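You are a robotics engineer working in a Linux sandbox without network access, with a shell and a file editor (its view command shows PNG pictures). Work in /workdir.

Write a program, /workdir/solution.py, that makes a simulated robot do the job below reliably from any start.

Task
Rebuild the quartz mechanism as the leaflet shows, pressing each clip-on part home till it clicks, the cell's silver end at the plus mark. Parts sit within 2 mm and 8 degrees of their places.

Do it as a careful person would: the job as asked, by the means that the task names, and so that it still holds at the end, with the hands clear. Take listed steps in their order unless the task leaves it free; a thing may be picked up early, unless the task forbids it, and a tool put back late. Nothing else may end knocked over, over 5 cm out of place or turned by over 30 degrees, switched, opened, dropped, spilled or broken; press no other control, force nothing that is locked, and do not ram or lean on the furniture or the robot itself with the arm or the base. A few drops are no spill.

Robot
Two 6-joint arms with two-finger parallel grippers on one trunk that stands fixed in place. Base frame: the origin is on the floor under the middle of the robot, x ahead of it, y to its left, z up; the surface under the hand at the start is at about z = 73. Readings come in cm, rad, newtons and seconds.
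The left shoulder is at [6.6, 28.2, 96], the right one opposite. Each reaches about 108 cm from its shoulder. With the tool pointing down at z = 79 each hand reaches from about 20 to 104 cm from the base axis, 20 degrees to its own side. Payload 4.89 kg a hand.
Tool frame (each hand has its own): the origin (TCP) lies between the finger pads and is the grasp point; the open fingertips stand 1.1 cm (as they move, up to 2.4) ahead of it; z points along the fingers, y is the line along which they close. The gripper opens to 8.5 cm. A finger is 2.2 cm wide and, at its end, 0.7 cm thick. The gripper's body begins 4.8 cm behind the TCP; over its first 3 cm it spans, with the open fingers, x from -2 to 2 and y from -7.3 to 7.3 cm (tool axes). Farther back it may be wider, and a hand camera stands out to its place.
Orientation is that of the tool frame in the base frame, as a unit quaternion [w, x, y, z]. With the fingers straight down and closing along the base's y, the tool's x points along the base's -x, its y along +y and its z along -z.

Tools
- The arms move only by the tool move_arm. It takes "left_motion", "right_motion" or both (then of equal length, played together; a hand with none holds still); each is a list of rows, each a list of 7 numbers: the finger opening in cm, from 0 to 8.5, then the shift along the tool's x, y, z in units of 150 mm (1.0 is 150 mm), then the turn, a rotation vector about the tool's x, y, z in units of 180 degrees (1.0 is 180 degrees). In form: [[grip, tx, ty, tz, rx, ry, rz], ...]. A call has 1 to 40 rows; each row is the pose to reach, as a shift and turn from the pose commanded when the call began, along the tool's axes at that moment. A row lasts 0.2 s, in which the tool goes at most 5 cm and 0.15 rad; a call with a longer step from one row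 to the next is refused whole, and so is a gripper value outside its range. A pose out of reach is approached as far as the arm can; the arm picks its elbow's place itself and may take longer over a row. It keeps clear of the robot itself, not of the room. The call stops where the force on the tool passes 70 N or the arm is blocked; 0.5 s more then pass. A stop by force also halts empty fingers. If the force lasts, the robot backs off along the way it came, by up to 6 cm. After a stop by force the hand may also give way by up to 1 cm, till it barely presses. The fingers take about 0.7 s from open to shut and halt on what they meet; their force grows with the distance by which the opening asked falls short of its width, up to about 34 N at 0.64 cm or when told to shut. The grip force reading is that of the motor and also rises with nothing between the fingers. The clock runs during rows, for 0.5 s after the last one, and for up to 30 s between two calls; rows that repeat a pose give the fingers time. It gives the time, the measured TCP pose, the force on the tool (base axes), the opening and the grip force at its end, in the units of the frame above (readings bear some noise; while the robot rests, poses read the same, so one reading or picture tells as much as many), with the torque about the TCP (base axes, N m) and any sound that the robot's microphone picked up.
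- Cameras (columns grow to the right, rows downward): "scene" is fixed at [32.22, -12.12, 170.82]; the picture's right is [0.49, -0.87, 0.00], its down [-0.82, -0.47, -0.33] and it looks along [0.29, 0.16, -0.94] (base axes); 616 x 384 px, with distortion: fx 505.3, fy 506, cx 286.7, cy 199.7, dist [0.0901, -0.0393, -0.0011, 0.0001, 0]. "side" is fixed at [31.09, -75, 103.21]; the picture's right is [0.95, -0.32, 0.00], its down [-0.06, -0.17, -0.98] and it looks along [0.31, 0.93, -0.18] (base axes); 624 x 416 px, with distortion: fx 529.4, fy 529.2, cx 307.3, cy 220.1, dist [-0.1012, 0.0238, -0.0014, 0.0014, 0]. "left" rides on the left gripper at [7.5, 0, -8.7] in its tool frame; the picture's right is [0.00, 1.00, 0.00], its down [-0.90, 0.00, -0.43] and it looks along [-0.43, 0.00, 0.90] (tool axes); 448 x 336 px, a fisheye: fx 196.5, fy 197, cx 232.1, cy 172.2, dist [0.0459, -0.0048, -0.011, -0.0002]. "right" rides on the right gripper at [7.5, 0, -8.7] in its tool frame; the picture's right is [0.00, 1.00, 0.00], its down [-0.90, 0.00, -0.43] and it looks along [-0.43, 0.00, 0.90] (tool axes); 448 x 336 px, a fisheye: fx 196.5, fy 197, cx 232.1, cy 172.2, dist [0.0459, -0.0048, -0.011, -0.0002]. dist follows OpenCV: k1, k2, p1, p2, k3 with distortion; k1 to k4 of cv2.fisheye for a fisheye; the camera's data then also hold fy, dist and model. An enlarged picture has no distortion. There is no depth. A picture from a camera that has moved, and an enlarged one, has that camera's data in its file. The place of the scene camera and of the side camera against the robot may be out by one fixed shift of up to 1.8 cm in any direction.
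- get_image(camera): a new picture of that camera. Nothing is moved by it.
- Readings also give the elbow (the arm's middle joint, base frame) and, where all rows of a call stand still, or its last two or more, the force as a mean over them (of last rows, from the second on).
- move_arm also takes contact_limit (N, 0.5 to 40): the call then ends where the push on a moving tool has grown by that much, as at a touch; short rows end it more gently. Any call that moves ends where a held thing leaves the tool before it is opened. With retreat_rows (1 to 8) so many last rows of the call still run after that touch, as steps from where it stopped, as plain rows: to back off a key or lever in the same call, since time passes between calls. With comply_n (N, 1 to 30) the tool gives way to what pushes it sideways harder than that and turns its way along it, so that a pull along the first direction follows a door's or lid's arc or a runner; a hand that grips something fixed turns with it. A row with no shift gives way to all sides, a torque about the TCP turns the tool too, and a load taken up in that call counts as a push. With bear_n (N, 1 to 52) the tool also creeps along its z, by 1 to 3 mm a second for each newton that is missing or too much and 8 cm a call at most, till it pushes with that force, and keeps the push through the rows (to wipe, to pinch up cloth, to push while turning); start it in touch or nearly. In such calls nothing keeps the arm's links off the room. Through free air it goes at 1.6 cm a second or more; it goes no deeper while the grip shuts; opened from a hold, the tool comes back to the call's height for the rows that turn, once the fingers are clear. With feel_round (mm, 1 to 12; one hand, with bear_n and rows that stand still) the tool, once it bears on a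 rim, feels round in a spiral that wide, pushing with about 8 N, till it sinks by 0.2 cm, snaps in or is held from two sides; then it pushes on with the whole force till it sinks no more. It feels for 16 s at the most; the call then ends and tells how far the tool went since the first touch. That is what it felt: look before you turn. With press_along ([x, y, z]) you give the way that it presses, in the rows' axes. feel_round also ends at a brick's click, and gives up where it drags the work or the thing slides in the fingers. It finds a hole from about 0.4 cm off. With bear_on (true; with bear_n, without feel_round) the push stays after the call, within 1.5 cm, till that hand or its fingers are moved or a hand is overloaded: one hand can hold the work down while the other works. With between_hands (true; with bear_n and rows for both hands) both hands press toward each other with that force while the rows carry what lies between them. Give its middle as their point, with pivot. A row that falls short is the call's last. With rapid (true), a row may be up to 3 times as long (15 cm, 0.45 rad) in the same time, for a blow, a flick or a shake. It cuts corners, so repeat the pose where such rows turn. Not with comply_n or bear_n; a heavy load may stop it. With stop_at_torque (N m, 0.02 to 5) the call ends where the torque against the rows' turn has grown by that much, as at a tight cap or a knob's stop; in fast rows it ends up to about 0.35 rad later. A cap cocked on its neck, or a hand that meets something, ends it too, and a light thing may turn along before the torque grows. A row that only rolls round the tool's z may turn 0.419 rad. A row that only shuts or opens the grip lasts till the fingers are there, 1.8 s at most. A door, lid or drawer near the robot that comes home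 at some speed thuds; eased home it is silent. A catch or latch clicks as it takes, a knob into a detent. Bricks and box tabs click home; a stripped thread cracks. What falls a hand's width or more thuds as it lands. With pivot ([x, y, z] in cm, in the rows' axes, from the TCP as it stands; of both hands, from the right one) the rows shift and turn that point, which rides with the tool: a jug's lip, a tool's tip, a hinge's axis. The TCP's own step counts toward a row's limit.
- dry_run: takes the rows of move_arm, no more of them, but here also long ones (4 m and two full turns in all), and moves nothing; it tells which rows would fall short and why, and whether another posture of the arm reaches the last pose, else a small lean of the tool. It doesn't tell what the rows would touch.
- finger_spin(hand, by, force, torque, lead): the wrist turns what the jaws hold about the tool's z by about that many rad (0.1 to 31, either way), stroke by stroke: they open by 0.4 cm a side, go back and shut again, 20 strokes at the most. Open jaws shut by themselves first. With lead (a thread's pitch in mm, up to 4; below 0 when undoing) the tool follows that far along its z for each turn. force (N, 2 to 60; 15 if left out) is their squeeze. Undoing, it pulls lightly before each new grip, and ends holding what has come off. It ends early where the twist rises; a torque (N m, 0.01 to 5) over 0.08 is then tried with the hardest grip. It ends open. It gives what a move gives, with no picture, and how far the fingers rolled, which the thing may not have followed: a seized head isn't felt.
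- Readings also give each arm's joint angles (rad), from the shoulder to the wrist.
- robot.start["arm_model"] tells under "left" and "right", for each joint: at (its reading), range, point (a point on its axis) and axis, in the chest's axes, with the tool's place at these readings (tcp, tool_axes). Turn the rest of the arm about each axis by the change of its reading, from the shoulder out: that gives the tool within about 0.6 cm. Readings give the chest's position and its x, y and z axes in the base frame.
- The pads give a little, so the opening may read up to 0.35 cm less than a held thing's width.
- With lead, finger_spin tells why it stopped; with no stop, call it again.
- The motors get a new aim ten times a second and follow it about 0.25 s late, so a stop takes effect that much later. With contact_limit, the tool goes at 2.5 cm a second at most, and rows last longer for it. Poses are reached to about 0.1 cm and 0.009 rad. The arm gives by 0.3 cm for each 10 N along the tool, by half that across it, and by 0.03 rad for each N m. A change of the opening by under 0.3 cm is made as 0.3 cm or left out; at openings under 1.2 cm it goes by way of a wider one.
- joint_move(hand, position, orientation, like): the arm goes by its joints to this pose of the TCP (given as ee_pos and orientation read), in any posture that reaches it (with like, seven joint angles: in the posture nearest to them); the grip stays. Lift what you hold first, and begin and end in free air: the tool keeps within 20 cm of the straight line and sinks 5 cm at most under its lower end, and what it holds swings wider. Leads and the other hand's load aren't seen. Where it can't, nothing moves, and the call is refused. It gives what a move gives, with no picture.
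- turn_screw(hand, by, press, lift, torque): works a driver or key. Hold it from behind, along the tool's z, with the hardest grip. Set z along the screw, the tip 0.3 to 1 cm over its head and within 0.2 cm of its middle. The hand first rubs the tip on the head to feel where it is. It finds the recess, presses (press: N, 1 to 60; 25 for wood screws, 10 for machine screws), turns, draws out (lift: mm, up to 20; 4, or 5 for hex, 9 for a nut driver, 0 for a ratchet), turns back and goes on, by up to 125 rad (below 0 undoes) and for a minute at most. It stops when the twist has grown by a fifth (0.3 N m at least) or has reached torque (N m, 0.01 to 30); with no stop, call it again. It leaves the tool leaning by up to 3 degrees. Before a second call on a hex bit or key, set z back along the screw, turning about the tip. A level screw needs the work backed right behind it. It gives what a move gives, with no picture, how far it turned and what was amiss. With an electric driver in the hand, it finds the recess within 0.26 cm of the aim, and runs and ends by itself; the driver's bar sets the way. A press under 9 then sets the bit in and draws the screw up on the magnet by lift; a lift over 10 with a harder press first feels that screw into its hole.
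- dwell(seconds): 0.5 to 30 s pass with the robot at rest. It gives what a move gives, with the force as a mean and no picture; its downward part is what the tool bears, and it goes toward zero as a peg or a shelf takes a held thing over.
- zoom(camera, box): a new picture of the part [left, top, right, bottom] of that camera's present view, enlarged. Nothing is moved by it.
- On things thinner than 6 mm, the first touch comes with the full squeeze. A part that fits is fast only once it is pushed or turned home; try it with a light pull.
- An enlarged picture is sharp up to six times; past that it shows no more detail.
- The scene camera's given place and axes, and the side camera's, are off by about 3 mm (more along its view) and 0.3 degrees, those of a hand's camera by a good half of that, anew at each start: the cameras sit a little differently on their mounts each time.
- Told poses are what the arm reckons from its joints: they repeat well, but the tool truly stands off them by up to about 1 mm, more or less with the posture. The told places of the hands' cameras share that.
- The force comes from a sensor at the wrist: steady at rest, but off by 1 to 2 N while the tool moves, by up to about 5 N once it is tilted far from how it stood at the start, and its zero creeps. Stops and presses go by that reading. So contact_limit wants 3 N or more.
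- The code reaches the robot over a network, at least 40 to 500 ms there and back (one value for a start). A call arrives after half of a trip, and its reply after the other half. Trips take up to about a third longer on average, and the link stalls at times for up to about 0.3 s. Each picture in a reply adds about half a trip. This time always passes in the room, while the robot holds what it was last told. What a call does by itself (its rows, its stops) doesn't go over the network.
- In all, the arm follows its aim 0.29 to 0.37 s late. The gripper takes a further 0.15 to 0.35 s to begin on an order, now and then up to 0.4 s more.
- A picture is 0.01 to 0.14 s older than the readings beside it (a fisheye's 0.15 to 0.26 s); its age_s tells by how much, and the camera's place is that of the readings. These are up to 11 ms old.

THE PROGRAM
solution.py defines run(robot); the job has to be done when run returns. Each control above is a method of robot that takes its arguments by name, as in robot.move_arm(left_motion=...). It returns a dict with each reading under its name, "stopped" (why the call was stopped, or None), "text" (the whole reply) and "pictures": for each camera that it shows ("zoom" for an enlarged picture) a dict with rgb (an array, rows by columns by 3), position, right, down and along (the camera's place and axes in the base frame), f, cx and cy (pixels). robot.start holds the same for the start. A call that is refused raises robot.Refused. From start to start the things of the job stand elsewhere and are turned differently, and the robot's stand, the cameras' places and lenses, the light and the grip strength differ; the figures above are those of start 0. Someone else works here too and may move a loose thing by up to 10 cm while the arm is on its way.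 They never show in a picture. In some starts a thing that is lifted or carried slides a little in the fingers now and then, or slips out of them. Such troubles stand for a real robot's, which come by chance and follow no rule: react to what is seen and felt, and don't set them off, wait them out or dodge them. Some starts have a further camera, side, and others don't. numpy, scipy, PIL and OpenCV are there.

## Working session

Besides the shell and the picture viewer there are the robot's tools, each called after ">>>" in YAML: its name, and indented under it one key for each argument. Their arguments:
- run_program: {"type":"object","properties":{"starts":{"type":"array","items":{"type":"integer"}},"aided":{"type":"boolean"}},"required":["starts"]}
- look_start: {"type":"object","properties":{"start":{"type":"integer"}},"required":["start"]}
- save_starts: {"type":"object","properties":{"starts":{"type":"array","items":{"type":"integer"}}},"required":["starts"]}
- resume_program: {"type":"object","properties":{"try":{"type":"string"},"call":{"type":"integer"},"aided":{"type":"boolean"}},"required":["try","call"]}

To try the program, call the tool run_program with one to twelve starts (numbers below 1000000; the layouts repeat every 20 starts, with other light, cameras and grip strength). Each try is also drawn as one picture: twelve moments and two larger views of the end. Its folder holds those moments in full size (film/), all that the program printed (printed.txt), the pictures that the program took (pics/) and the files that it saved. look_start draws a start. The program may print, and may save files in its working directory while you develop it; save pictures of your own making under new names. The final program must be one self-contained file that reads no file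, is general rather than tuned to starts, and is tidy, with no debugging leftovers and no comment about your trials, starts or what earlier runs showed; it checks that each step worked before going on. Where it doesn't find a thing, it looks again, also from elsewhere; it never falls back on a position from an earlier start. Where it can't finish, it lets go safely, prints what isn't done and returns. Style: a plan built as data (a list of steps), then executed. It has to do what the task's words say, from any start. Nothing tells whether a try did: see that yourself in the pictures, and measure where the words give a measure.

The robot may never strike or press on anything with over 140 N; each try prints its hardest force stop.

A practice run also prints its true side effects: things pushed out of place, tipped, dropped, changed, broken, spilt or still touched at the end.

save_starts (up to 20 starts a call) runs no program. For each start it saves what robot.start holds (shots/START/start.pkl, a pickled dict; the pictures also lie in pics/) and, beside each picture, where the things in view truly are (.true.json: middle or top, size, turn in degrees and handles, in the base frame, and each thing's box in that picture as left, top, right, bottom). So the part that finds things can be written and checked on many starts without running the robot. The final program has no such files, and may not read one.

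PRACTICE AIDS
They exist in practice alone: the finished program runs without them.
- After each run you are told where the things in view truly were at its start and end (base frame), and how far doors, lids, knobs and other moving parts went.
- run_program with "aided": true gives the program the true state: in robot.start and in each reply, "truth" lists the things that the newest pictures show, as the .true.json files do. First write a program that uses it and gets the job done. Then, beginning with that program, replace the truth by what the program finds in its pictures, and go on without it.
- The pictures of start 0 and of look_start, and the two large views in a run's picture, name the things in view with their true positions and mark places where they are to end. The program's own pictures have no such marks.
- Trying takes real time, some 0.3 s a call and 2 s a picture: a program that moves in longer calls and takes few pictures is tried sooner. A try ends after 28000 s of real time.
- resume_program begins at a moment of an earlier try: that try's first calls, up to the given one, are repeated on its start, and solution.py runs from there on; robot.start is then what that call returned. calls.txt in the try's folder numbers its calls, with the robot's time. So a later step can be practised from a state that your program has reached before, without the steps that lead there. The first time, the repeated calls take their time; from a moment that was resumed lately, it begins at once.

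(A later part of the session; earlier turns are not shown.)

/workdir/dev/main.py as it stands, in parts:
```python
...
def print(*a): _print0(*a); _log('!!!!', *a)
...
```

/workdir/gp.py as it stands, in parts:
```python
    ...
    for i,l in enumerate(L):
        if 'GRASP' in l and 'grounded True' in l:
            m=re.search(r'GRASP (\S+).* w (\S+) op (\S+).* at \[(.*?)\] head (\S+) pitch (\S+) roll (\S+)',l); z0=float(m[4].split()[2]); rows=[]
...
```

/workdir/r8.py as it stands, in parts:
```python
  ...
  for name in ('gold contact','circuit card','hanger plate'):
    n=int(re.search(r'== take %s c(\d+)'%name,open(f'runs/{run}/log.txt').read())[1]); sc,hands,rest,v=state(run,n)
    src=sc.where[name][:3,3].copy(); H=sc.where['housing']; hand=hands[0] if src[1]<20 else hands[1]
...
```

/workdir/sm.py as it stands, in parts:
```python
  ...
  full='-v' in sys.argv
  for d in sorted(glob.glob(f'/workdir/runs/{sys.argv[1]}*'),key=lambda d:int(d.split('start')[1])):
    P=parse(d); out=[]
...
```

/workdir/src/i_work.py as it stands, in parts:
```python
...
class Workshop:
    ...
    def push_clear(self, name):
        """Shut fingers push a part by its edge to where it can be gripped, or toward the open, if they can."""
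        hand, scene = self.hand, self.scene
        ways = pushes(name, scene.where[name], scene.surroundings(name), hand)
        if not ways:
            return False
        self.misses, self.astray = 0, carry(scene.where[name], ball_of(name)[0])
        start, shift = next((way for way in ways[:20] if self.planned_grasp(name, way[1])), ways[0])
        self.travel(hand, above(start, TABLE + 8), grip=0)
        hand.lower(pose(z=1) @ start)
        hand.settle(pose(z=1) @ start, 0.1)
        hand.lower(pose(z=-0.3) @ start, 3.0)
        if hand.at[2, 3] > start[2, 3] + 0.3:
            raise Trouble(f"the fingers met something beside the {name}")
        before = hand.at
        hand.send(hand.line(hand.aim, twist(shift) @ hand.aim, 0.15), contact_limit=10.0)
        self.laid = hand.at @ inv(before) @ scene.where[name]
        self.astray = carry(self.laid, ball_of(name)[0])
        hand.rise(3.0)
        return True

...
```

```bash
cd /workdir; cat > rl.py <<'E'
"""rl.py RUN [from to]: the recovery lines of logs"""
import sys,glob,re
a,b=map(int,sys.argv[2:4]) if len(sys.argv)>3 else (0,9999)
for d in sorted(glob.glob(f'/workdir/runs/{sys.argv[1]}*'),key=lambda d:int(d.split('start')[1])):
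    print(d.split('/')[-1]); n=0
    for l in open(d+'/log.txt'):
        m=re.match(r' c(\d+)',l); n=int(m[1]) if m else n
        if a<=n<=b and re.match(r'!!!!|\s+(LOCATE|GRASP|LAY)|\w*Error|  File|== inspect',l) and 'LAY at' not in l:
            l=re.sub(r'\s+',' ',l.strip())
            for x,y in ((r'!!!! \w+ \([^)]*\): ','!'),('usual True','U'),('grounded True','G'),('light True','L'),(r'(usual|grounded|light) False ?',''),(r'pics \[.*?\] around \[.*?\] ',''),(r' \d+s$',''),(r'(circuit|silver|gold|bridge|hanger|stator|copper|smoky|setting) (card|contact|plate|coil|cover|wheel) ?',''),(r'\[ ','['),(r' \]',']'),(r', ',' '),('merit ','m'),(r' at \[[^\]]*\] head',' h'),('pitch ','p'),('roll ','r'),(r'share \S+ ',''),('LOCATE','LOC'),('GRASP','GR'),('the fingers ',''),(r'; the commanded.*',''),(r'(\d\.\d)\d\b(?=[^\[]*\] tilt)',r'\1')):
                l=re.sub(x,y,l)
            print(f' {n}',l[:130])
E
python3 rl.py 049_start0; python3 rl.py 049_start6
```

```text
049_start0
 40 !DROPPED
 48 LOC sup 0.95 at [59.0 -8.7 74.1] tilt 77 TRUE ([59.0 -8.7 74.1] 76)
 48 GR m1.11 w 3.80 op 4.30 G L h -19 p-41 r0 lay 0.15
 60 GR left_behind False [([59.0 -8.8 76.1] 76)]
 60 LAY cost 0.15 PROP p24 r0 tilt 12 drop 0.00
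 63 LAY board shift [-0.11 0.06 0.] -0.0 pic 64 [([54.5 -19.3 81.5] 35)]
 76 LOC sup 0.87 at [54.4 -19.1 73.8] tilt 14 TRUE ([54.4 -19.2 73.9] 13)
 76 GR m3.80 w 0.17 op 1.89 U h -89 p0 r-0 lay 0.14
 97 == inspect c97 t250
 113 !DROPPED
 121 LOC sup 0.86 at [62.4 -3.5 73.6] tilt 155 TRUE ([62.4 -3.6 73.8] 155)
 121 GR None
 121 GR push 20 (array([57.1 -3.1 75.5]) 75 0 array([1.1 -0.3 0.]))
 121 GR None
 121 GR m1.45 w 3.35 op 3.85 G h 146 p28 r18 lay 2.40
 135 LOC sup 0.58 at [61.2 -3.0 73.4] tilt 170 TRUE ([61.2 -3.1 73.8] 157)
 135 GR m1.62 w 1.36 op 2.26 G h 176 p26 r10 lay 2.08
 147 !stopped in row 3 (left hand): the held thing left the tool
 156 LOC sup 0.85 at [61.5 -2.1 73.5] tilt 163 TRUE ([61.5 -2.2 73.6] 163)
 156 GR m1.64 w 3.35 op 4.25 G h -55 p25 r-13 lay 1.88
 167 LAY cost 1.88 p-66 r16 tilt 73 drop 0.00
 181 LOC sup 0.44 at [68.8 20.5 76.2] tilt 110 TRUE ([69.3 21.8 73.5] 16)
 187 LOC sup 0.79 at [69.3 21.8 73.5] tilt 16 TRUE ([69.3 21.8 73.5] 16)
 187 GR m1.36 w 7.60 op 8.10 G h 178 p24 r-10 lay 0.03
 198 !missed the 
 207 LOC sup 0.83 at [69.5 24.0 73.1] tilt 0 TRUE ([69.5 24.0 73.1] 0)
 207 GR m2.49 w 7.60 op 8.50 U G h 156 p0 r-0 lay 0.15
 231 == inspect c231 t643
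 245 !DROPPED
 253 LOC sup 0.71 at [66.5 -2. 73.0] tilt 84 TRUE ([66.6 -2.0 73.1] 85)
 253 GR m1.66 w 1.20 op 1.70 G L h 91 p-48 r-0 lay 0.15
 265 GR left_behind False [([66.6 -1.9 75.2] 90)]
 265 LAY cost 0.15 PROP p24 r0 tilt 12 drop 0.00
 267 LAY board shift [-0.1 0.03 0.] -0.3 pic 268 [([57.7 -24.8 81.5] 41)]
 280 LOC sup 0.6 at [56.8 -24.7 73.8] tilt 18 TRUE ([56.8 -24.7 73.9] 14)
 280 GR m2.92 w 1.20 op 2.10 h -90 p-42 r-1 lay 0.14
 288 LAY cost 0.14 PROP p-12 r0 tilt 12 drop -0.00
 300 LOC sup 0.86 at [50.4 -9.9 73.0] tilt 90 TRUE ([50.4 -9.9 73.1] 90)
 300 GR m1.29 w 1.20 op 1.70 G L h 0 p-42 r-0 lay 0.16
 310 GR left_behind False [([50.5 -9.9 75.3] 90)]
 310 LAY cost 0.16 PROP p36 r0 tilt 12 drop -0.00
 313 LAY board shift [-0.07 -0.01 0.] -0.1 pic 314 [([57.4 -24.9 81.6] 47)]
 326 LOC sup 0.67 at [56.8 -24.7 73.8] tilt 12 TRUE ([56.8 -24.7 73.9] 12)
 326 GR m3.41 w 0.13 op 1.74 U h -179 p0 r0 lay 0.14
 350 == inspect c350 t1019
 363 !DROPPED
 371 LOC sup 0.68 at [67.7 -0.9 73.0] tilt 84 TRUE ([67.8 -1.0 73.1] 85)
 371 GR m1.59 w 1.20 op 1.70 G L h 88 p36 r-0 lay 0.18
 382 GR left_behind False [([67.7 -1.0 75.2] 88)]
 382 LAY cost 0.16 PROP p-36 r0 tilt 12 drop -0.00
 384 LAY board shift [-0.08 -0. 0.] -0.0 pic 385 [([56.5 -24.9 81.7] 51)]
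 397 LOC sup 0.77 at [56.9 -24.7 73.7] tilt 15 TRUE ([56.9 -24.7 73.9] 15)
 397 GR m3.63 w 0.13 op 1.96 U h 179 p0 r0 lay 0.14
 419 == inspect c419 t1220
 449 == inspect c449 t1281
 466 !DROPPED
 474 LOC sup 0.84 at [68.6 -0.0 73.3] tilt 14 TRUE ([68.6 0.0 73.4] 14)
 474 GR m3.00 w 3.00 op 3.90 h 94 p10 r-1 lay 0.60
 482 LAY cost 0.55 PROP p24 r0 tilt 0 drop 0.36
 483 LAY board shift [0.02 -0.02 0.] 0.0 pic 484 [([66.6 -21.8 82.1] 24)]
 496 LOC sup 0.89 at [68.1 -21.7 74.8] tilt 0 TRUE ([68.1 -21.8 75.0] 0)
 496 GR m3.26 w 3.00 op 3.90 U h -179 p-10 r-0 lay 0.87
 525 == inspect c525 t1477
049_start6
 40 !DROPPED
 48 LOC sup 0.94 at [49.9 -5.2 73.0] tilt 77 TRUE ([49.9 -5.3 73.1] 76)
 48 GR None
 48 GR push 0 []
 48 !there is no room to take the 
 57 LOC sup 0.96 at [49.8 -5.2 73.0] tilt 77 TRUE ([49.9 -5.3 73.1] 76)
 57 GR None
 57 GR push 0 []
 57 !there is no room to take the 
 66 LOC sup 0.94 at [49.9 -5.2 73.0] tilt 77 TRUE ([49.9 -5.3 73.1] 76)
 66 GR None
 66 GR push 0 []
 66 !there is no room to take the 
 75 LOC sup 0.98 at [49.9 -5.2 73.0] tilt 77 TRUE ([49.9 -5.3 73.1] 76)
 75 GR None
 75 GR push 0 []
 75 !there is no room to take the 
 84 LOC sup 0.94 at [49.9 -5.2 73.0] tilt 77 TRUE ([49.9 -5.3 73.1] 76)
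 84 GR None
 84 GR push 0 []
 84 !there is no room to take the 
 86 !!!! GAVE UP 
 98 !DROPPED
 106 LOC sup 0.8 at [64.8 -6.1 74.3] tilt 21 TRUE ([64.8 -6.1 74.5] 21)
 106 GR m2.68 w 3.35 op 4.25 h 94 p-27 r0 lay 0.31
 114 LAY cost 0.33 PROP p-48 r0 tilt 0 drop 0.19
 115 LAY board shift [-0.03 0.11 0.] -0.2 pic 116 [([65.5 -10.9 82.9] 48)]
 128 LOC sup 0.83 at [63.6 -9.5 74.9] tilt 0 TRUE ([63.7 -9.6 75.0] 0)
 128 GR m3.31 w 7.60 op 8.50 U h 3 p-0 r0 lay 0.71
 152 == inspect c152 t388
 166 !DROPPED
 174 LOC sup 0.63 at [74.2 2.5 73.0] tilt 85 TRUE ([74.2 2.6 73.1] 85)
 174 GR None
 174 GR push 43 (array([75.2 0.9 75.5]) -165 0 array([-0.5 1.9 0.]))
 174 GR m1.55 w 1.20 op 1.70 G L h -23 p-37 r0 lay 0.17
 188 LOC sup 0.64 at [74.0 3.2 73.0] tilt 82 TRUE ([74.0 3.2 73.1] 85)
 188 GR m1.07 w 1.20 op 1.70 G L h -25 p-34 r2 lay 0.16
 199 GR left_behind True [([74.0 3.2 73.1] 85)]
 199 !the was not lifted
 208 LOC sup 0.72 at [74.0 3.1 73.0] tilt 85 TRUE ([74.0 3.2 73.1] 85)
 208 GR None
 208 GR push 54 (array([72.4 2.2 75.5]) 135 0 array([0.8 0.8 0.]))
 208 GR m1.49 w 1.20 op 1.70 G L h -23 p-37 r1 lay 0.16
 222 LOC sup 0.63 at [74.4 3.4 73.0] tilt 84 TRUE ([74.5 3.4 73.1] 85)
 222 GR m1.54 w 1.20 op 1.70 G L h -29 p-36 r-0 lay 0.18
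 233 GR left_behind False [([74.5 3.4 75.2] 86)]
 233 LAY cost 0.17 PROP p36 r0 tilt 12 drop 0.00
 235 LAY board shift [-0.15 -0.08 0.] 0.1 pic 236 [([54.8 -26.3 81.6] 50)]
 249 LOC sup 0.68 at [54.0 -26.1 73.8] tilt 13 TRUE ([54.0 -26.2 73.9] 13)
 249 GR m2.97 w 1.20 op 2.10 h -88 p-37 r0 lay 0.14
 257 LAY cost 0.14 PROP p-12 r0 tilt 12 drop 0.00
 270 LOC sup 0.74 at [49.4 5.3 72.9] tilt 90 TRUE ([49.4 5.3 73.1] 90)
 270 GR m1.12 w 1.20 op 1.70 G L h -88 p-42 r0 lay 0.16
 281 GR left_behind False [([49.4 5.2 75.3] 90)]
 281 LAY cost 0.16 PROP p36 r0 tilt 12 drop 0.00
 283 LAY board shift [-0.01 0.02 0.] 0.0 pic 284 [([54.5 -26.4 81.4] 48)]
 296 LOC sup 0.67 at [54.0 -26.2 73.7] tilt 22 TRUE ([54.0 -26.2 73.9] 22)
 296 GR m4.05 w 0.13 op 2.38 U h -177 p-0 r0 lay 0.14
 305 !stopped in row 10 (right hand): the held thing left the tool
 314 LOC sup 0.58 at [57.1 -18.4 74.0] tilt 88 TRUE ([57.1 -18.4 74.1] 90)
 314 GR m-0.08 w 1.80 op 2.30 G L h -179 p30 r-2 lay 0.76
 324 GR left_behind True [([57.1 -18.4 74.1] 90)]
 324 !the was not lifted
 333 LOC sup 0.72 at [57.1 -18.4 73.9] tilt 91 TRUE ([57.1 -18.4 74.1] 90)
 333 GR None
 333 GR push 10 (array([56.6 -16.6 76.5]) 0 0 array([-0.  -1.1 0.]))
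 333 GR None
 333 GR m0.95 w 1.20 op 1.70 G L h -89 p-31 r1 lay 0.57
 348 LOC sup 0.73 at [57.6 -17.8 74.0] tilt 90 TRUE ([57.7 -17.8 74.1] 90)
 348 GR m1.19 w 1.20 op 1.70 G L h -86 p-42 r0 lay 0.16
 358 GR left_behind True [([57.6 -17.8 74.1] 90)]
 358 !the was not lifted
 367 LOC sup 0.81 at [57.6 -17.8 73.9] tilt 90 TRUE ([57.6 -17.8 74.1] 90)
 367 GR m1.10 w 1.20 op 1.70 G L h -85 p-42 r0 lay 0.16
 377 GR left_behind False [([57.6 -17.9 76.3] 90)]
 377 LAY cost 0.16 PROP p36 r0 tilt 12 drop 0.00
 379 LAY board shift [0.64 0.24 0.] 0.3 pic 380 []
 392 LOC sup 0.57 at [53.1 -25.1 73.7] tilt 84 TRUE ([55.1 -21.0 74.1] 90)
 392 GR m1.58 w 1.20 op 1.70 G L h -176 p-48 r-0 lay 0.15
 402 GR left_behind False [([55.1 -21.0 74.1] 90)]
 402 LAY cost 0.15 PROP p24 r0 tilt 12 drop 0.00
 404 LAY board shift [-0.03 -0.03 0.] 0.1 pic 405 []
 417 LOC sup 0.55 at [53.1 -25.1 73.6] tilt 84 TRUE ([55.1 -21.0 74.1] 90)
 423 LOC sup 0.79 at [55.0 -21.0 74.0] tilt 90 TRUE ([55.1 -21.0 74.1] 90)
 423 GR m1.10 w 1.20 op 1.70 G L h -136 p-42 r0 lay 0.16
 434 GR left_behind True [([55.0 -21.0 74.1] 90)]
 434 !the was not lifted
 436 !!!! GAVE UP 
 449 !DROPPED
 457 LOC sup 0.67 at [67.6 3.0 74.8] tilt 113 TRUE ([67.7 3.0 74.9] 113)
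 457 GR m1.56 w 1.20 op 1.70 G L h 91 p-43 r-1 lay 0.81
 469 GR left_behind False [([67.6 3.3 77.0] 110)]
 469 LAY cost 0.85 p-48 r0 tilt 108 drop 0.01
 483 LOC sup 0.74 at [49.6 3.6 72.9] tilt 84 TRUE ([49.6 3.7 73.1] 85)
 483 GR m1.56 w 1.20 op 1.70 G L h 88 p-48 r-0 lay 0.15
 493 GR left_behind False [([49.5 3.6 75.3] 86)]
 493 LAY cost 0.15 PROP p24 r0 tilt 12 drop 0.00
 495 LAY board shift [-0.16 -0.04 0.] -0.0 pic 496 [([55.6 -25.9 81.7] 38)]
 508 LOC sup 0.81 at [54.7 -25.8 73.7] tilt 14 TRUE ([54.7 -25.9 73.9] 13)
 508 GR m3.53 w 0.13 op 1.86 U h -177 p-0 r0 lay 0.14
 530 == inspect c530 t1504
 560 == inspect c560 t1553
 575 !DROPPED
 583 LOC sup 0.89 at [66.7 -18.4 74.5] tilt 21 TRUE ([66.7 -18.4 74.6] 21)
 583 GR m1.42 w 3.00 op 3.50 G L h 88 p-44 r6 lay 0.19
 594 GR left_behind True [([66.8 -18.4 74.6] 21)]
 594 !the was not lifted
 603 LOC sup 0.84 at [66.7 -18.4 74.5] tilt 21 TRUE ([66.8 -18.4 74.6] 21)
 603 GR m1.35 w 3.00 op 3.50 G L h 88 p-44 r6 lay 0.16
 614 GR left_behind True [([66.7 -18.4 74.6] 21)]
 614 !the was not lifted
 623 LOC sup 0.87 at [66.6 -18.4 74.5] tilt 21 TRUE ([66.7 -18.4 74.6] 21)
 623 GR m1.41 w 3.00 op 3.50 G L h 89 p-44 r5 lay 0.18
 623 GR push 14 (array([69.1 -17.5 76.5]) -60 0 array([-1.  -0.6 0.]))
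 623 GR m2.98 w 3.00 op 3.90 h -85 p-4 r-5 lay 0.60
 637 LOC sup 0.85 at [66.3 -19.4 74.3] tilt 13 TRUE ([66.4 -19.5 74.4] 14)
 637 GR m2.80 w 3.00 op 3.90 h -63 p-23 r-1 lay 0.57
 645 LAY cost 0.53 PROP p-36 r0 tilt 0 drop 0.33
 646 LAY board shift [-0.25 -0.01 0.] -0.4 pic 647 [([65.2 -22.5 81.9] 36)]
 659 LOC sup 0.86 at [65.4 -22.5 74.9] tilt 0 TRUE ([65.5 -22.6 75.0] 0)
 659 GR m3.29 w 3.00 op 3.90 U h -176 p10 r0 lay 0.85
 690 == inspect c690 t1862
```

```bash
cd /workdir; python3 rl.py 049_start2 0 760 | grep -v "LAY board"
```

```text
049_start2
 41 !DROPPED
 49 LOC sup 0.94 at [42.9 3.3 73.0] tilt 77 TRUE ([43.0 3.4 73.1] 76)
 49 GR m2.51 w 3.80 op 4.70 h -150 p29 r-0 lay 0.31
 57 LAY cost 0.24 PROP p-36 r0 tilt 12 drop 0.05
 71 LOC sup 0.58 at [41.5 -29.8 73.0] tilt 90 TRUE ([41.6 -29.9 73.2] 90)
 71 GR m1.19 w 3.80 op 4.30 G L h 95 p-42 r-0 lay 0.16
 81 GR left_behind True [([41.6 -29.8 73.2] 90)]
 81 !the was not lifted
 90 LOC sup 0.59 at [41.5 -29.8 73.0] tilt 90 TRUE ([41.6 -29.8 73.2] 90)
 90 GR m1.19 w 3.80 op 4.30 G L h 95 p-42 r-0 lay 0.16
 100 GR left_behind True [([41.5 -29.7 73.2] 90)]
 100 !the was not lifted
 109 LOC sup 0.51 at [41.4 -29.8 73.0] tilt 77 TRUE ([41.5 -29.7 73.2] 90)
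 115 LOC sup 0.61 at [46.1 -16.6 74.9] tilt 52 TRUE ([41.5 -29.7 73.2] 90)
 121 LOC sup 0.47 at [46.3 -11.6 74.9] tilt 90 TRUE ([41.5 -29.7 73.2] 90)
 127 LOC sup 0.5 at [41.4 -29.8 73.0] tilt 77 TRUE ([41.5 -29.7 73.2] 90)
 127 GR m1.19 w 3.80 op 4.30 G L h 95 p-43 r-0 lay 0.72
 127 GR push 25 (array([44.3 -30.6 75.5]) -90 0 array([-4.7 0.  0.]))
 127 GR None
 127 GR m1.09 w 3.80 op 4.30 G L h 95 p-43 r-0 lay 0.72
 141 LOC sup 0.75 at [38.6 -29.5 73.0] tilt 90 TRUE ([38.7 -29.6 73.2] 90)
 141 GR m1.20 w 3.80 op 4.30 G L h 90 p30 r-0 lay 0.75
 151 GR left_behind False [([38.7 -29.6 75.3] 90)]
 151 LAY cost 0.78 p36 r0 tilt 84 drop 0.05
 167 LOC sup 0.86 at [65.1 -21.8 73.0] tilt 90 TRUE ([65.2 -21.9 73.2] 90)
 167 GR m1.41 w 3.80 op 4.30 G L h 90 p-42 r-0 lay 0.76
 177 GR left_behind False [([65.2 -21.8 75.4] 90)]
 177 LAY cost 0.78 p-36 r0 tilt 96 drop 0.03
 190 LOC sup 0.88 at [65.2 -21.9 73.0] tilt 90 TRUE ([65.3 -21.9 73.2] 90)
 190 GR m1.31 w 3.80 op 4.30 G L h -90 p30 r0 lay 0.76
 200 GR left_behind False [([65.2 -21.8 75.4] 90)]
 200 LAY cost 0.77 p18 r0 tilt 102 drop 0.01
 213 LOC sup 0.77 at [62.2 -21.8 73.7] tilt 106 TRUE ([62.3 -21.9 73.9] 106)
 213 GR m2.95 w 1.90 op 2.80 h -39 p-11 r-16 lay 0.77
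 221 LAY cost 0.77 p-12 r0 tilt 90 drop -0.00
 234 LOC sup 0.97 at [65.1 -21.9 73.0] tilt 90 TRUE ([65.3 -21.9 73.2] 90)
 234 GR m0.10 w 1.90 op 2.40 G L h 92 p-48 r0 lay 0.77
 244 GR left_behind True [([65.2 -21.9 73.2] 90)]
 244 !the was not lifted
 253 LOC sup 0.47 at [56.9 -20.5 73.9] tilt 77 TRUE ([65.2 -21.9 73.2] 90)
 253 GR m3.17 w 3.80 op 4.70 h -165 p-29 r0 lay 0.16
 259 !met something over the 
 267 LOC sup 0.52 at [50.7 -14.0 74.6] tilt 88 TRUE ([65.2 -21.9 73.2] 90)
 267 GR None
 267 GR push 5 (array([48.4 -13.4 77.]) 60 0 array([1.  -0.6 0.]))
 267 GR None
 267 GR None
 267 GR None
 267 GR None
 267 GR None
 282 LOC sup 0.59 at [50.8 -14.1 74.2] tilt 10 TRUE ([65.2 -21.9 73.2] 90)
 282 GR m1.16 w 0.17 op 0.67 G L h 89 p-40 r6 lay 0.22
 291 GR left_behind False [([65.2 -21.9 73.2] 90)]
 291 LAY cost 0.22 PROP p-48 r12 tilt 12 drop -0.00
 306 LOC sup 0.0 at [38.9 -26.9 74.0] tilt 12 TRUE ([65.2 -21.9 73.2] 90)
 312 LOC sup 0.66 at [43.9 -21.8 74.9] tilt 15 TRUE ([65.2 -21.9 73.2] 90)
 312 GR m4.15 w 0.17 op 1.97 U h -82 p0 r0 lay 0.14
 319 !missed the 
 321 !!!! GAVE UP 
 390 LOC sup 0.63 at [55.4 -6.4 75.1] tilt 47 TRUE ([55.5 -6.4 75.3] 48)
 390 GR m3.11 w 1.36 op 2.26 h 98 p-13 r-1 lay 0.48
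 397 LAY cost 0.48 PROP p-54 r0 tilt 6 drop -0.00
 411 LOC sup 0.84 at [54.0 -6.5 74.5] tilt 16 TRUE ([54.1 -6.6 74.7] 16)
 411 GR m3.14 w 1.36 op 2.26 h 64 p24 r-10 lay 0.46
 420 LAY cost 0.45 PROP p18 r0 tilt 6 drop 0.02
 434 LOC sup 0.85 at [54.1 -6.2 74.5] tilt 15 TRUE ([54.2 -6.3 74.6] 15)
 434 GR m3.11 w 1.36 op 2.26 h -116 p-24 r10 lay 0.46
 442 LAY cost 0.51 PROP p-18 r0 tilt 6 drop 0.06
 456 LOC sup 0.84 at [54.0 -6.4 74.5] tilt 15 TRUE ([54.1 -6.4 74.7] 16)
 456 GR m3.01 w 1.36 op 2.26 h -114 p-12 r10 lay 0.43
 464 LAY cost 0.47 PROP p-6 r0 tilt 6 drop 0.03
 465 !stopped in row 4 (right hand): the held thing left the tool
 474 LOC sup 0.72 at [54.9 -6.1 74.4] tilt 16 TRUE ([55.1 -6.1 74.6] 17)
 474 GR m3.01 w 1.36 op 2.26 h -93 p-12 r10 lay 0.43
 482 LAY cost 0.42 PROP p-6 r0 tilt 6 drop -0.00
 496 LOC sup 0.84 at [54.1 -6.4 74.5] tilt 16 TRUE ([54.2 -6.5 74.7] 16)
 496 GR m2.80 w 1.36 op 2.26 h 80 p-47 r-10 lay 0.48
 504 LAY cost 0.49 PROP p-54 r0 tilt 6 drop 0.01
 518 LOC sup 0.89 at [54.0 -6.4 74.5] tilt 15 TRUE ([54.1 -6.4 74.7] 15)
 518 GR m3.04 w 1.36 op 2.26 h 61 p31 r-13 lay 0.44
 527 LAY cost 0.44 PROP p30 r0 tilt 6 drop -0.00
 541 LOC sup 0.74 at [54.0 -6.3 74.7] tilt 15 TRUE ([54.2 -6.4 74.7] 16)
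 541 GR m3.03 w 1.36 op 2.26 h 70 p-6 r-14 lay 0.42
 550 LAY cost 0.42 PROP p-6 r0 tilt 6 drop -0.00
 564 LOC sup 0.78 at [54.1 -6.5 74.6] tilt 13 TRUE ([54.2 -6.6 74.7] 16)
 564 GR m2.91 w 1.36 op 2.26 h -120 p-46 r8 lay 0.46
 572 LAY cost 0.46 PROP p-42 r0 tilt 6 drop 0.00
 586 LOC sup 0.88 at [54.0 -6.5 74.6] tilt 16 TRUE ([54.1 -6.5 74.7] 16)
 586 GR m2.72 w 1.36 op 2.26 h -102 p36 r12 lay 0.46
 594 LAY cost 0.46 PROP p42 r0 tilt 6 drop -0.00
 608 LOC sup 0.85 at [54.1 -6.2 74.5] tilt 15 TRUE ([54.3 -6.3 74.6] 15)
 608 GR m2.51 w 1.36 op 2.26 G h 72 p-12 r-10 lay 0.24
 616 LAY cost 0.43 PROP p-18 r0 tilt 6 drop 0.00
 623 !the does not come to lie so that it can be fitted
 631 LOC sup 0.73 at [54.0 -6.4 74.7] tilt 15 TRUE ([54.2 -6.4 74.7] 16)
 631 GR m2.99 w 1.36 op 2.26 h -109 p6 r14 lay 0.42
 639 LAY cost 0.42 PROP p6 r0 tilt 6 drop -0.00
 653 LOC sup 0.88 at [53.8 -6.8 74.5] tilt 16 TRUE ([53.9 -6.8 74.7] 16)
 653 GR m2.26 w 1.36 op 2.26 G h 72 p6 r-15 lay 0.19
 664 LAY cost 0.42 PROP p6 r0 tilt 6 drop -0.00
 678 LOC sup 0.9 at [53.9 -6.4 74.6] tilt 16 TRUE ([54.0 -6.4 74.7] 16)
 678 GR m2.62 w 1.36 op 2.26 h -127 p-41 r14 lay 0.35
 684 !met something over the 
 692 LOC sup 0.9 at [53.9 -6.3 74.5] tilt 16 TRUE ([54.0 -6.4 74.6] 15)
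 692 GR m1.84 w 1.36 op 2.26 G h -106 p29 r14 lay 0.03
 702 !missed the 
 711 LOC sup 0.88 at [53.9 -6.3 74.5] tilt 15 TRUE ([54.0 -6.3 74.6] 15)
 711 GR m2.15 w 1.36 op 2.26 G h 72 p-29 r-14 lay 0.16
 711 GR push 0 []
 721 !missed the 
 730 LOC sup 0.87 at [52.9 -5.7 74.0] tilt 10 TRUE ([53.1 -5.7 74.1] 9)
 730 GR m1.77 w 1.36 op 2.26 G h -88 p27 r2 lay 0.03
 730 GR push 0 []
 740 !missed the 
 742 !!!! GAVE UP 
```

```bash
cd /workdir; python3 rl.py 049_start7 | grep -v "LAY board"
```

```text
049_start7
 41 !DROPPED
 49 LOC sup 0.88 at [65.2 -3.6 73.5] tilt 82 TRUE ([65.2 -3.6 73.5] 81)
 49 GR m2.71 w 1.90 op 2.40 h -75 p10 r-8 lay 0.74
 55 !met something over the 
 63 LOC sup 0.9 at [65.2 -3.5 73.5] tilt 81 TRUE ([65.2 -3.6 73.5] 80)
 63 GR m2.70 w 1.90 op 2.80 h 103 p-21 r9 lay 0.75
 69 !met something over the 
 77 LOC sup 0.89 at [65.2 -3.5 73.6] tilt 80 TRUE ([65.2 -3.6 73.5] 80)
 77 GR m1.27 w 3.80 op 4.30 G L h 32 p-42 r-14 lay 0.15
 77 GR push 34 (array([62.8 -2.9 75.5]) 90 0 array([1.1 0.  0.]))
 77 GR None
 77 GR m3.17 w 1.90 op 2.80 h -75 p10 r-10 lay 0.76
 91 LOC sup 0.98 at [60.9 -3.6 73.1] tilt 77 TRUE ([60.9 -3.6 73.1] 76)
 91 GR m2.51 w 3.80 op 4.70 h 100 p-29 r-0 lay 0.19
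 99 LAY cost 0.22 PROP p36 r0 tilt 12 drop 0.04
 113 LOC sup 0.84 at [59.1 -18.6 73.8] tilt 14 TRUE ([59.1 -18.6 73.9] 14)
 113 GR m3.78 w 0.17 op 1.87 U h -102 p-0 r-0 lay 0.14
 134 == inspect c134 t341
 149 !DROPPED
 157 LOC sup 0.8 at [75.6 -8.1 74.4] tilt 22 TRUE ([75.7 -8.2 74.6] 22)
 157 GR m2.86 w 3.35 op 4.25 h 78 p-38 r0 lay 0.31
 165 LAY cost 0.33 PROP p-60 r0 tilt 0 drop 0.17
 179 LOC sup 0.9 at [74.5 -11.6 74.9] tilt 0 TRUE ([74.6 -11.6 75.0] 0)
 179 GR m3.31 w 7.60 op 8.50 U h 168 p-10 r0 lay 0.80
 202 == inspect c202 t498
 215 !DROPPED
 223 LOC sup 0.61 at [71.8 -11.8 73.9] tilt 84 TRUE ([71.8 -11.8 74.1] 85)
 223 GR None
 223 GR push 7 (array([71.3 -13.7 76.5]) 180 0 array([0.  1.1 0.]))
 223 GR None
 223 GR None
 223 GR None
 223 GR None
 223 GR None
 223 GR None
 223 GR None
 237 LOC sup 0.7 at [71.9 -11.3 73.9] tilt 84 TRUE ([72.0 -11.3 74.1] 85)
 237 GR None
 237 GR push 3 (array([71.  -13.  76.5]) 165 0 array([0.3 1.1 0.]))
 237 GR None
 237 GR None
 237 GR None
 251 LOC sup 0.68 at [72.1 -10.6 74.0] tilt 84 TRUE ([72.1 -10.7 74.1] 85)
 251 GR None
 251 GR push 3 (array([71.1 -12.3 76.5]) 165 0 array([0.3 1.1 0.]))
 251 GR None
 251 GR None
 251 GR None
 265 LOC sup 0.65 at [72.2 -9.9 74.0] tilt 92 TRUE ([72.2 -10.0 74.1] 85)
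 265 GR m0.13 w 1.80 op 2.30 G L h -14 p-45 r-2 lay 0.74
 277 GR left_behind True [([72.2 -10.0 74.1] 85)]
 277 !the was not lifted
 287 LOC sup 0.71 at [72.1 -10.0 73.9] tilt 84 TRUE ([72.2 -10.0 74.1] 85)
 287 GR None
 287 GR push 3 (array([71.2 -11.6 76.6]) 75 10 array([0.5 1.9 0.]))
 287 GR None
 287 GR None
 287 GR None
 301 LOC sup 0.69 at [72.7 -8.2 73.9] tilt 85 TRUE ([72.7 -8.3 74.1] 85)
 301 GR None
 301 GR push 5 (array([73.7 -6.6 76.5]) -30 0 array([-0.6 -1.  0.]))
 301 GR None
 301 GR None
 301 GR None
 301 GR None
 301 GR None
 315 LOC sup 0.59 at [72.3 -8.8 73.9] tilt 87 TRUE ([72.4 -8.8 74.1] 85)
 315 GR m-0.02 w 1.80 op 2.30 G L h 162 p-34 r-3 lay 0.72
 326 GR left_behind True [([72.3 -8.9 74.1] 85)]
 326 !the was not lifted
 335 LOC sup 0.74 at [72.3 -8.8 73.9] tilt 84 TRUE ([72.3 -8.9 74.1] 85)
 335 GR None
 335 GR push 11 (array([71.8 -10.7 76.5]) 165 0 array([0.8 3.1 0.]))
 335 GR m2.94 w 1.20 op 2.10 h 69 p12 r-0 lay 0.21
 349 LOC sup 0.65 at [72.7 -7.3 73.9] tilt 85 TRUE ([72.7 -7.3 74.1] 85)
 349 GR m1.67 w 1.20 op 1.70 G L h -112 p35 r3 lay 0.80
 359 GR left_behind True [([72.7 -7.3 74.1] 85)]
 359 !the was not lifted
 368 LOC sup 0.72 at [72.7 -7.3 74.0] tilt 84 TRUE ([72.7 -7.3 74.1] 85)
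 368 GR m1.47 w 1.20 op 1.70 G L h 69 p-36 r-0 lay 0.76
 380 GR left_behind False [([72.7 -7.3 76.2] 85)]
 380 LAY cost 0.81 p-30 r0 tilt 90 drop 0.18
 393 LOC sup 0.62 at [85.0 -22.0 73.0] tilt 84 TRUE ([85.0 -22.0 73.1] 85)
 393 GR m1.60 w 1.20 op 1.70 G L h 90 p-36 r-0 lay 0.78
 405 GR left_behind False [([85.0 -21.9 75.2] 87)]
 405 LAY cost 0.80 p-30 r0 tilt 90 drop 0.16
 418 LOC sup 0.66 at [84.9 -22.0 72.9] tilt 84 TRUE ([85.0 -22.0 73.1] 85)
 418 GR m1.47 w 1.20 op 1.70 G L h -89 p36 r-0 lay 0.76
 430 GR left_behind False [([84.9 -22.0 75.2] 86)]
 430 LAY cost 0.80 p30 r0 tilt 90 drop 0.16
 444 LOC sup 0.71 at [84.9 -21.9 72.9] tilt 84 TRUE ([84.9 -22.0 73.1] 85)
 444 GR m1.40 w 1.20 op 1.70 G L h 92 p-48 r-0 lay 0.75
 455 GR left_behind False [([84.8 -22.0 75.4] 87)]
 455 LAY cost 0.79 p-30 r0 tilt 102 drop 0.02
 468 LOC sup 0.54 at [85. -22.0 72.9] tilt 84 TRUE ([85.0 -22.0 73.1] 85)
 468 GR m1.27 w 1.20 op 1.70 G L h -89 p36 r0 lay 0.73
 480 GR left_behind False [([85.0 -22.0 75.2] 86)]
 480 LAY cost 0.75 p24 r0 tilt 96 drop 0.02
 493 LOC sup 0.63 at [84.9 -22.0 73.0] tilt 84 TRUE ([84.9 -22.0 73.1] 85)
 493 GR m1.25 w 1.20 op 1.70 G L h 90 p-48 r-0 lay 0.74
 504 GR left_behind False [([84.9 -22.0 75.3] 85)]
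 504 LAY cost 0.76 p-36 r0 tilt 96 drop -0.00
 517 LOC sup 0.7 at [85. -22.0 72.9] tilt 84 TRUE ([85.0 -22.0 73.1] 85)
 517 GR m1.59 w 1.20 op 1.70 G L h 89 p-36 r-0 lay 0.78
 528 GR left_behind False [([85.0 -22.1 75.3] 86)]
 528 LAY cost 0.81 p-30 r0 tilt 90 drop 0.18
 534 !the does not come to lie so that it can be fitted
 542 LOC sup 0.71 at [85.0 -22.0 72.9] tilt 84 TRUE ([85.0 -22.0 73.1] 85)
 542 GR m1.47 w 1.20 op 1.70 G L h -89 p36 r0 lay 0.76
 553 GR left_behind False [([85.0 -22.0 75.2] 86)]
 553 LAY cost 0.80 p30 r0 tilt 90 drop 0.17
 566 LOC sup 0.63 at [84.9 -22.0 72.9] tilt 84 TRUE ([84.9 -22.0 73.1] 85)
 566 GR m1.25 w 1.20 op 1.70 G L h -90 p36 r0 lay 0.72
 577 !missed the 
 578 !!!! GAVE UP 
 589 !DROPPED
 597 LOC sup 0.65 at [69.9 -13.8 74.0] tilt 84 TRUE ([70.0 -13.9 74.1] 85)
 597 GR None
 597 GR push 22 (array([70.4 -11.9 76.5]) 0 0 array([-0. -2. 0.]))
 597 GR m1.40 w 1.20 op 1.70 G L h 81 p-48 r-0 lay 0.75
 612 LOC sup 0.68 at [69.9 -15.4 74.0] tilt 86 TRUE ([69.9 -15.4 74.1] 85)
 612 GR m0.07 w 1.80 op 2.30 G L h 168 p-38 r-4 lay 0.74
 622 GR left_behind True [([69.9 -15.5 74.1] 85)]
 622 !the was not lifted
 631 LOC sup 0.69 at [69.8 -15.4 74.0] tilt 92 TRUE ([69.9 -15.5 74.1] 85)
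 631 GR m0.28 w 1.80 op 2.30 G L h -17 p-44 r-2 lay 0.76
 643 GR left_behind True [([69.9 -15.5 74.1] 85)]
 643 !the was not lifted
 653 LOC sup 0.79 at [69.9 -15.4 73.9] tilt 84 TRUE ([69.9 -15.5 74.1] 85)
 653 GR None
 653 GR push 31 (array([68.5 -16.9 76.5]) 120 0 array([1.  0.5 0.]))
 653 GR m1.56 w 1.20 op 1.70 G L h -108 p-48 r0 lay 0.15
 667 LOC sup 0.76 at [70.0 -15.2 73.9] tilt 84 TRUE ([70.1 -15.3 74.1] 85)
 667 GR None
 667 GR push 31 (array([70.  -13.3 76.5]) 0 0 array([-0.  -1.1 0.]))
 667 GR m1.40 w 1.20 op 1.70 G L h 74 p-48 r-0 lay 0.75
 682 LOC sup 0.76 at [70.1 -15.9 73.9] tilt 84 TRUE ([70.1 -15.9 74.1] 85)
 682 GR m1.25 w 1.20 op 1.70 G L h -103 p36 r0 lay 0.72
 693 GR left_behind False [([70.1 -15.9 76.2] 88)]
 693 LAY cost 0.76 p24 r0 tilt 96 drop 0.02
 706 LOC sup 0.72 at [58.3 -1.9 73.0] tilt 84 TRUE ([58.4 -2.0 73.1] 85)
 706 GR m1.65 w 1.20 op 1.70 G L h -89 p-48 r0 lay 0.15
 716 GR left_behind False [([58.4 -2.1 75.3] 86)]
 716 LAY cost 0.15 PROP p24 r0 tilt 12 drop -0.00
 731 LOC sup 0.81 at [59.0 -18.7 73.7] tilt 15 TRUE ([59.0 -18.7 73.9] 14)
 731 GR m3.60 w 0.13 op 1.93 U h 78 p0 r0 lay 0.14
 753 == inspect c753 t2156
 783 == inspect c783 t2204
 799 !DROPPED
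 807 LOC sup 0.86 at [78.1 -1.9 74.8] tilt 0 TRUE ([78.1 -1.9 75.0] 0)
 807 GR None
 807 GR push 11 (array([80.7 -1.7 77.1]) -165 10 array([-1.1 -0.3 0.]))
 807 GR None
 807 GR m1.12 w 3.00 op 3.50 G L h 82 p-36 r-0 lay 0.13
 821 LOC sup 0.83 at [78.8 -1.9 74.9] tilt 5 TRUE ([78.8 -1.9 75.0] 5)
 821 GR m2.82 w 3.00 op 3.90 h -108 p-12 r-5 lay 0.52
 829 LAY cost 0.47 PROP p-12 r0 tilt 0 drop 0.31
 843 LOC sup 0.92 at [71.9 -24.2 74.8] tilt 0 TRUE ([72.0 -24.3 75.0] 0)
 843 GR m3.26 w 3.00 op 3.90 U h 168 p-10 r0 lay 0.88
 876 == inspect c876 t2409
```

```bash
cd /workdir && cp -r src src_049 && wc -l src/*.py dev/*.py
```

```text
   223 src/a_geometry.py
   228 src/b_models.py
   172 src/c_fitting.py
   180 src/d_hand.py
    58 src/e_parts.py
   166 src/f_finding.py
   344 src/g_seeing.py
   201 src/h_grasping.py
    15 src/head.py
   502 src/i_work.py
    43 src/k_plan.py
    19 dev/e1.py
    36 dev/e2.py
    33 dev/e3.py
    39 dev/e4.py
    34 dev/e5.py
    48 dev/e6.py
    13 dev/e7.py
     1 dev/f1.py
   141 dev/main.py
    16 dev/t1.py
   121 dev/t2.py
    12 dev/t3.py
   117 dev/t4.py
    11 dev/t5.py
    13 dev/t6.py
    14 dev/t7.py
    15 dev/t8.py
    46 dev/trace.py
  2861 total
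```

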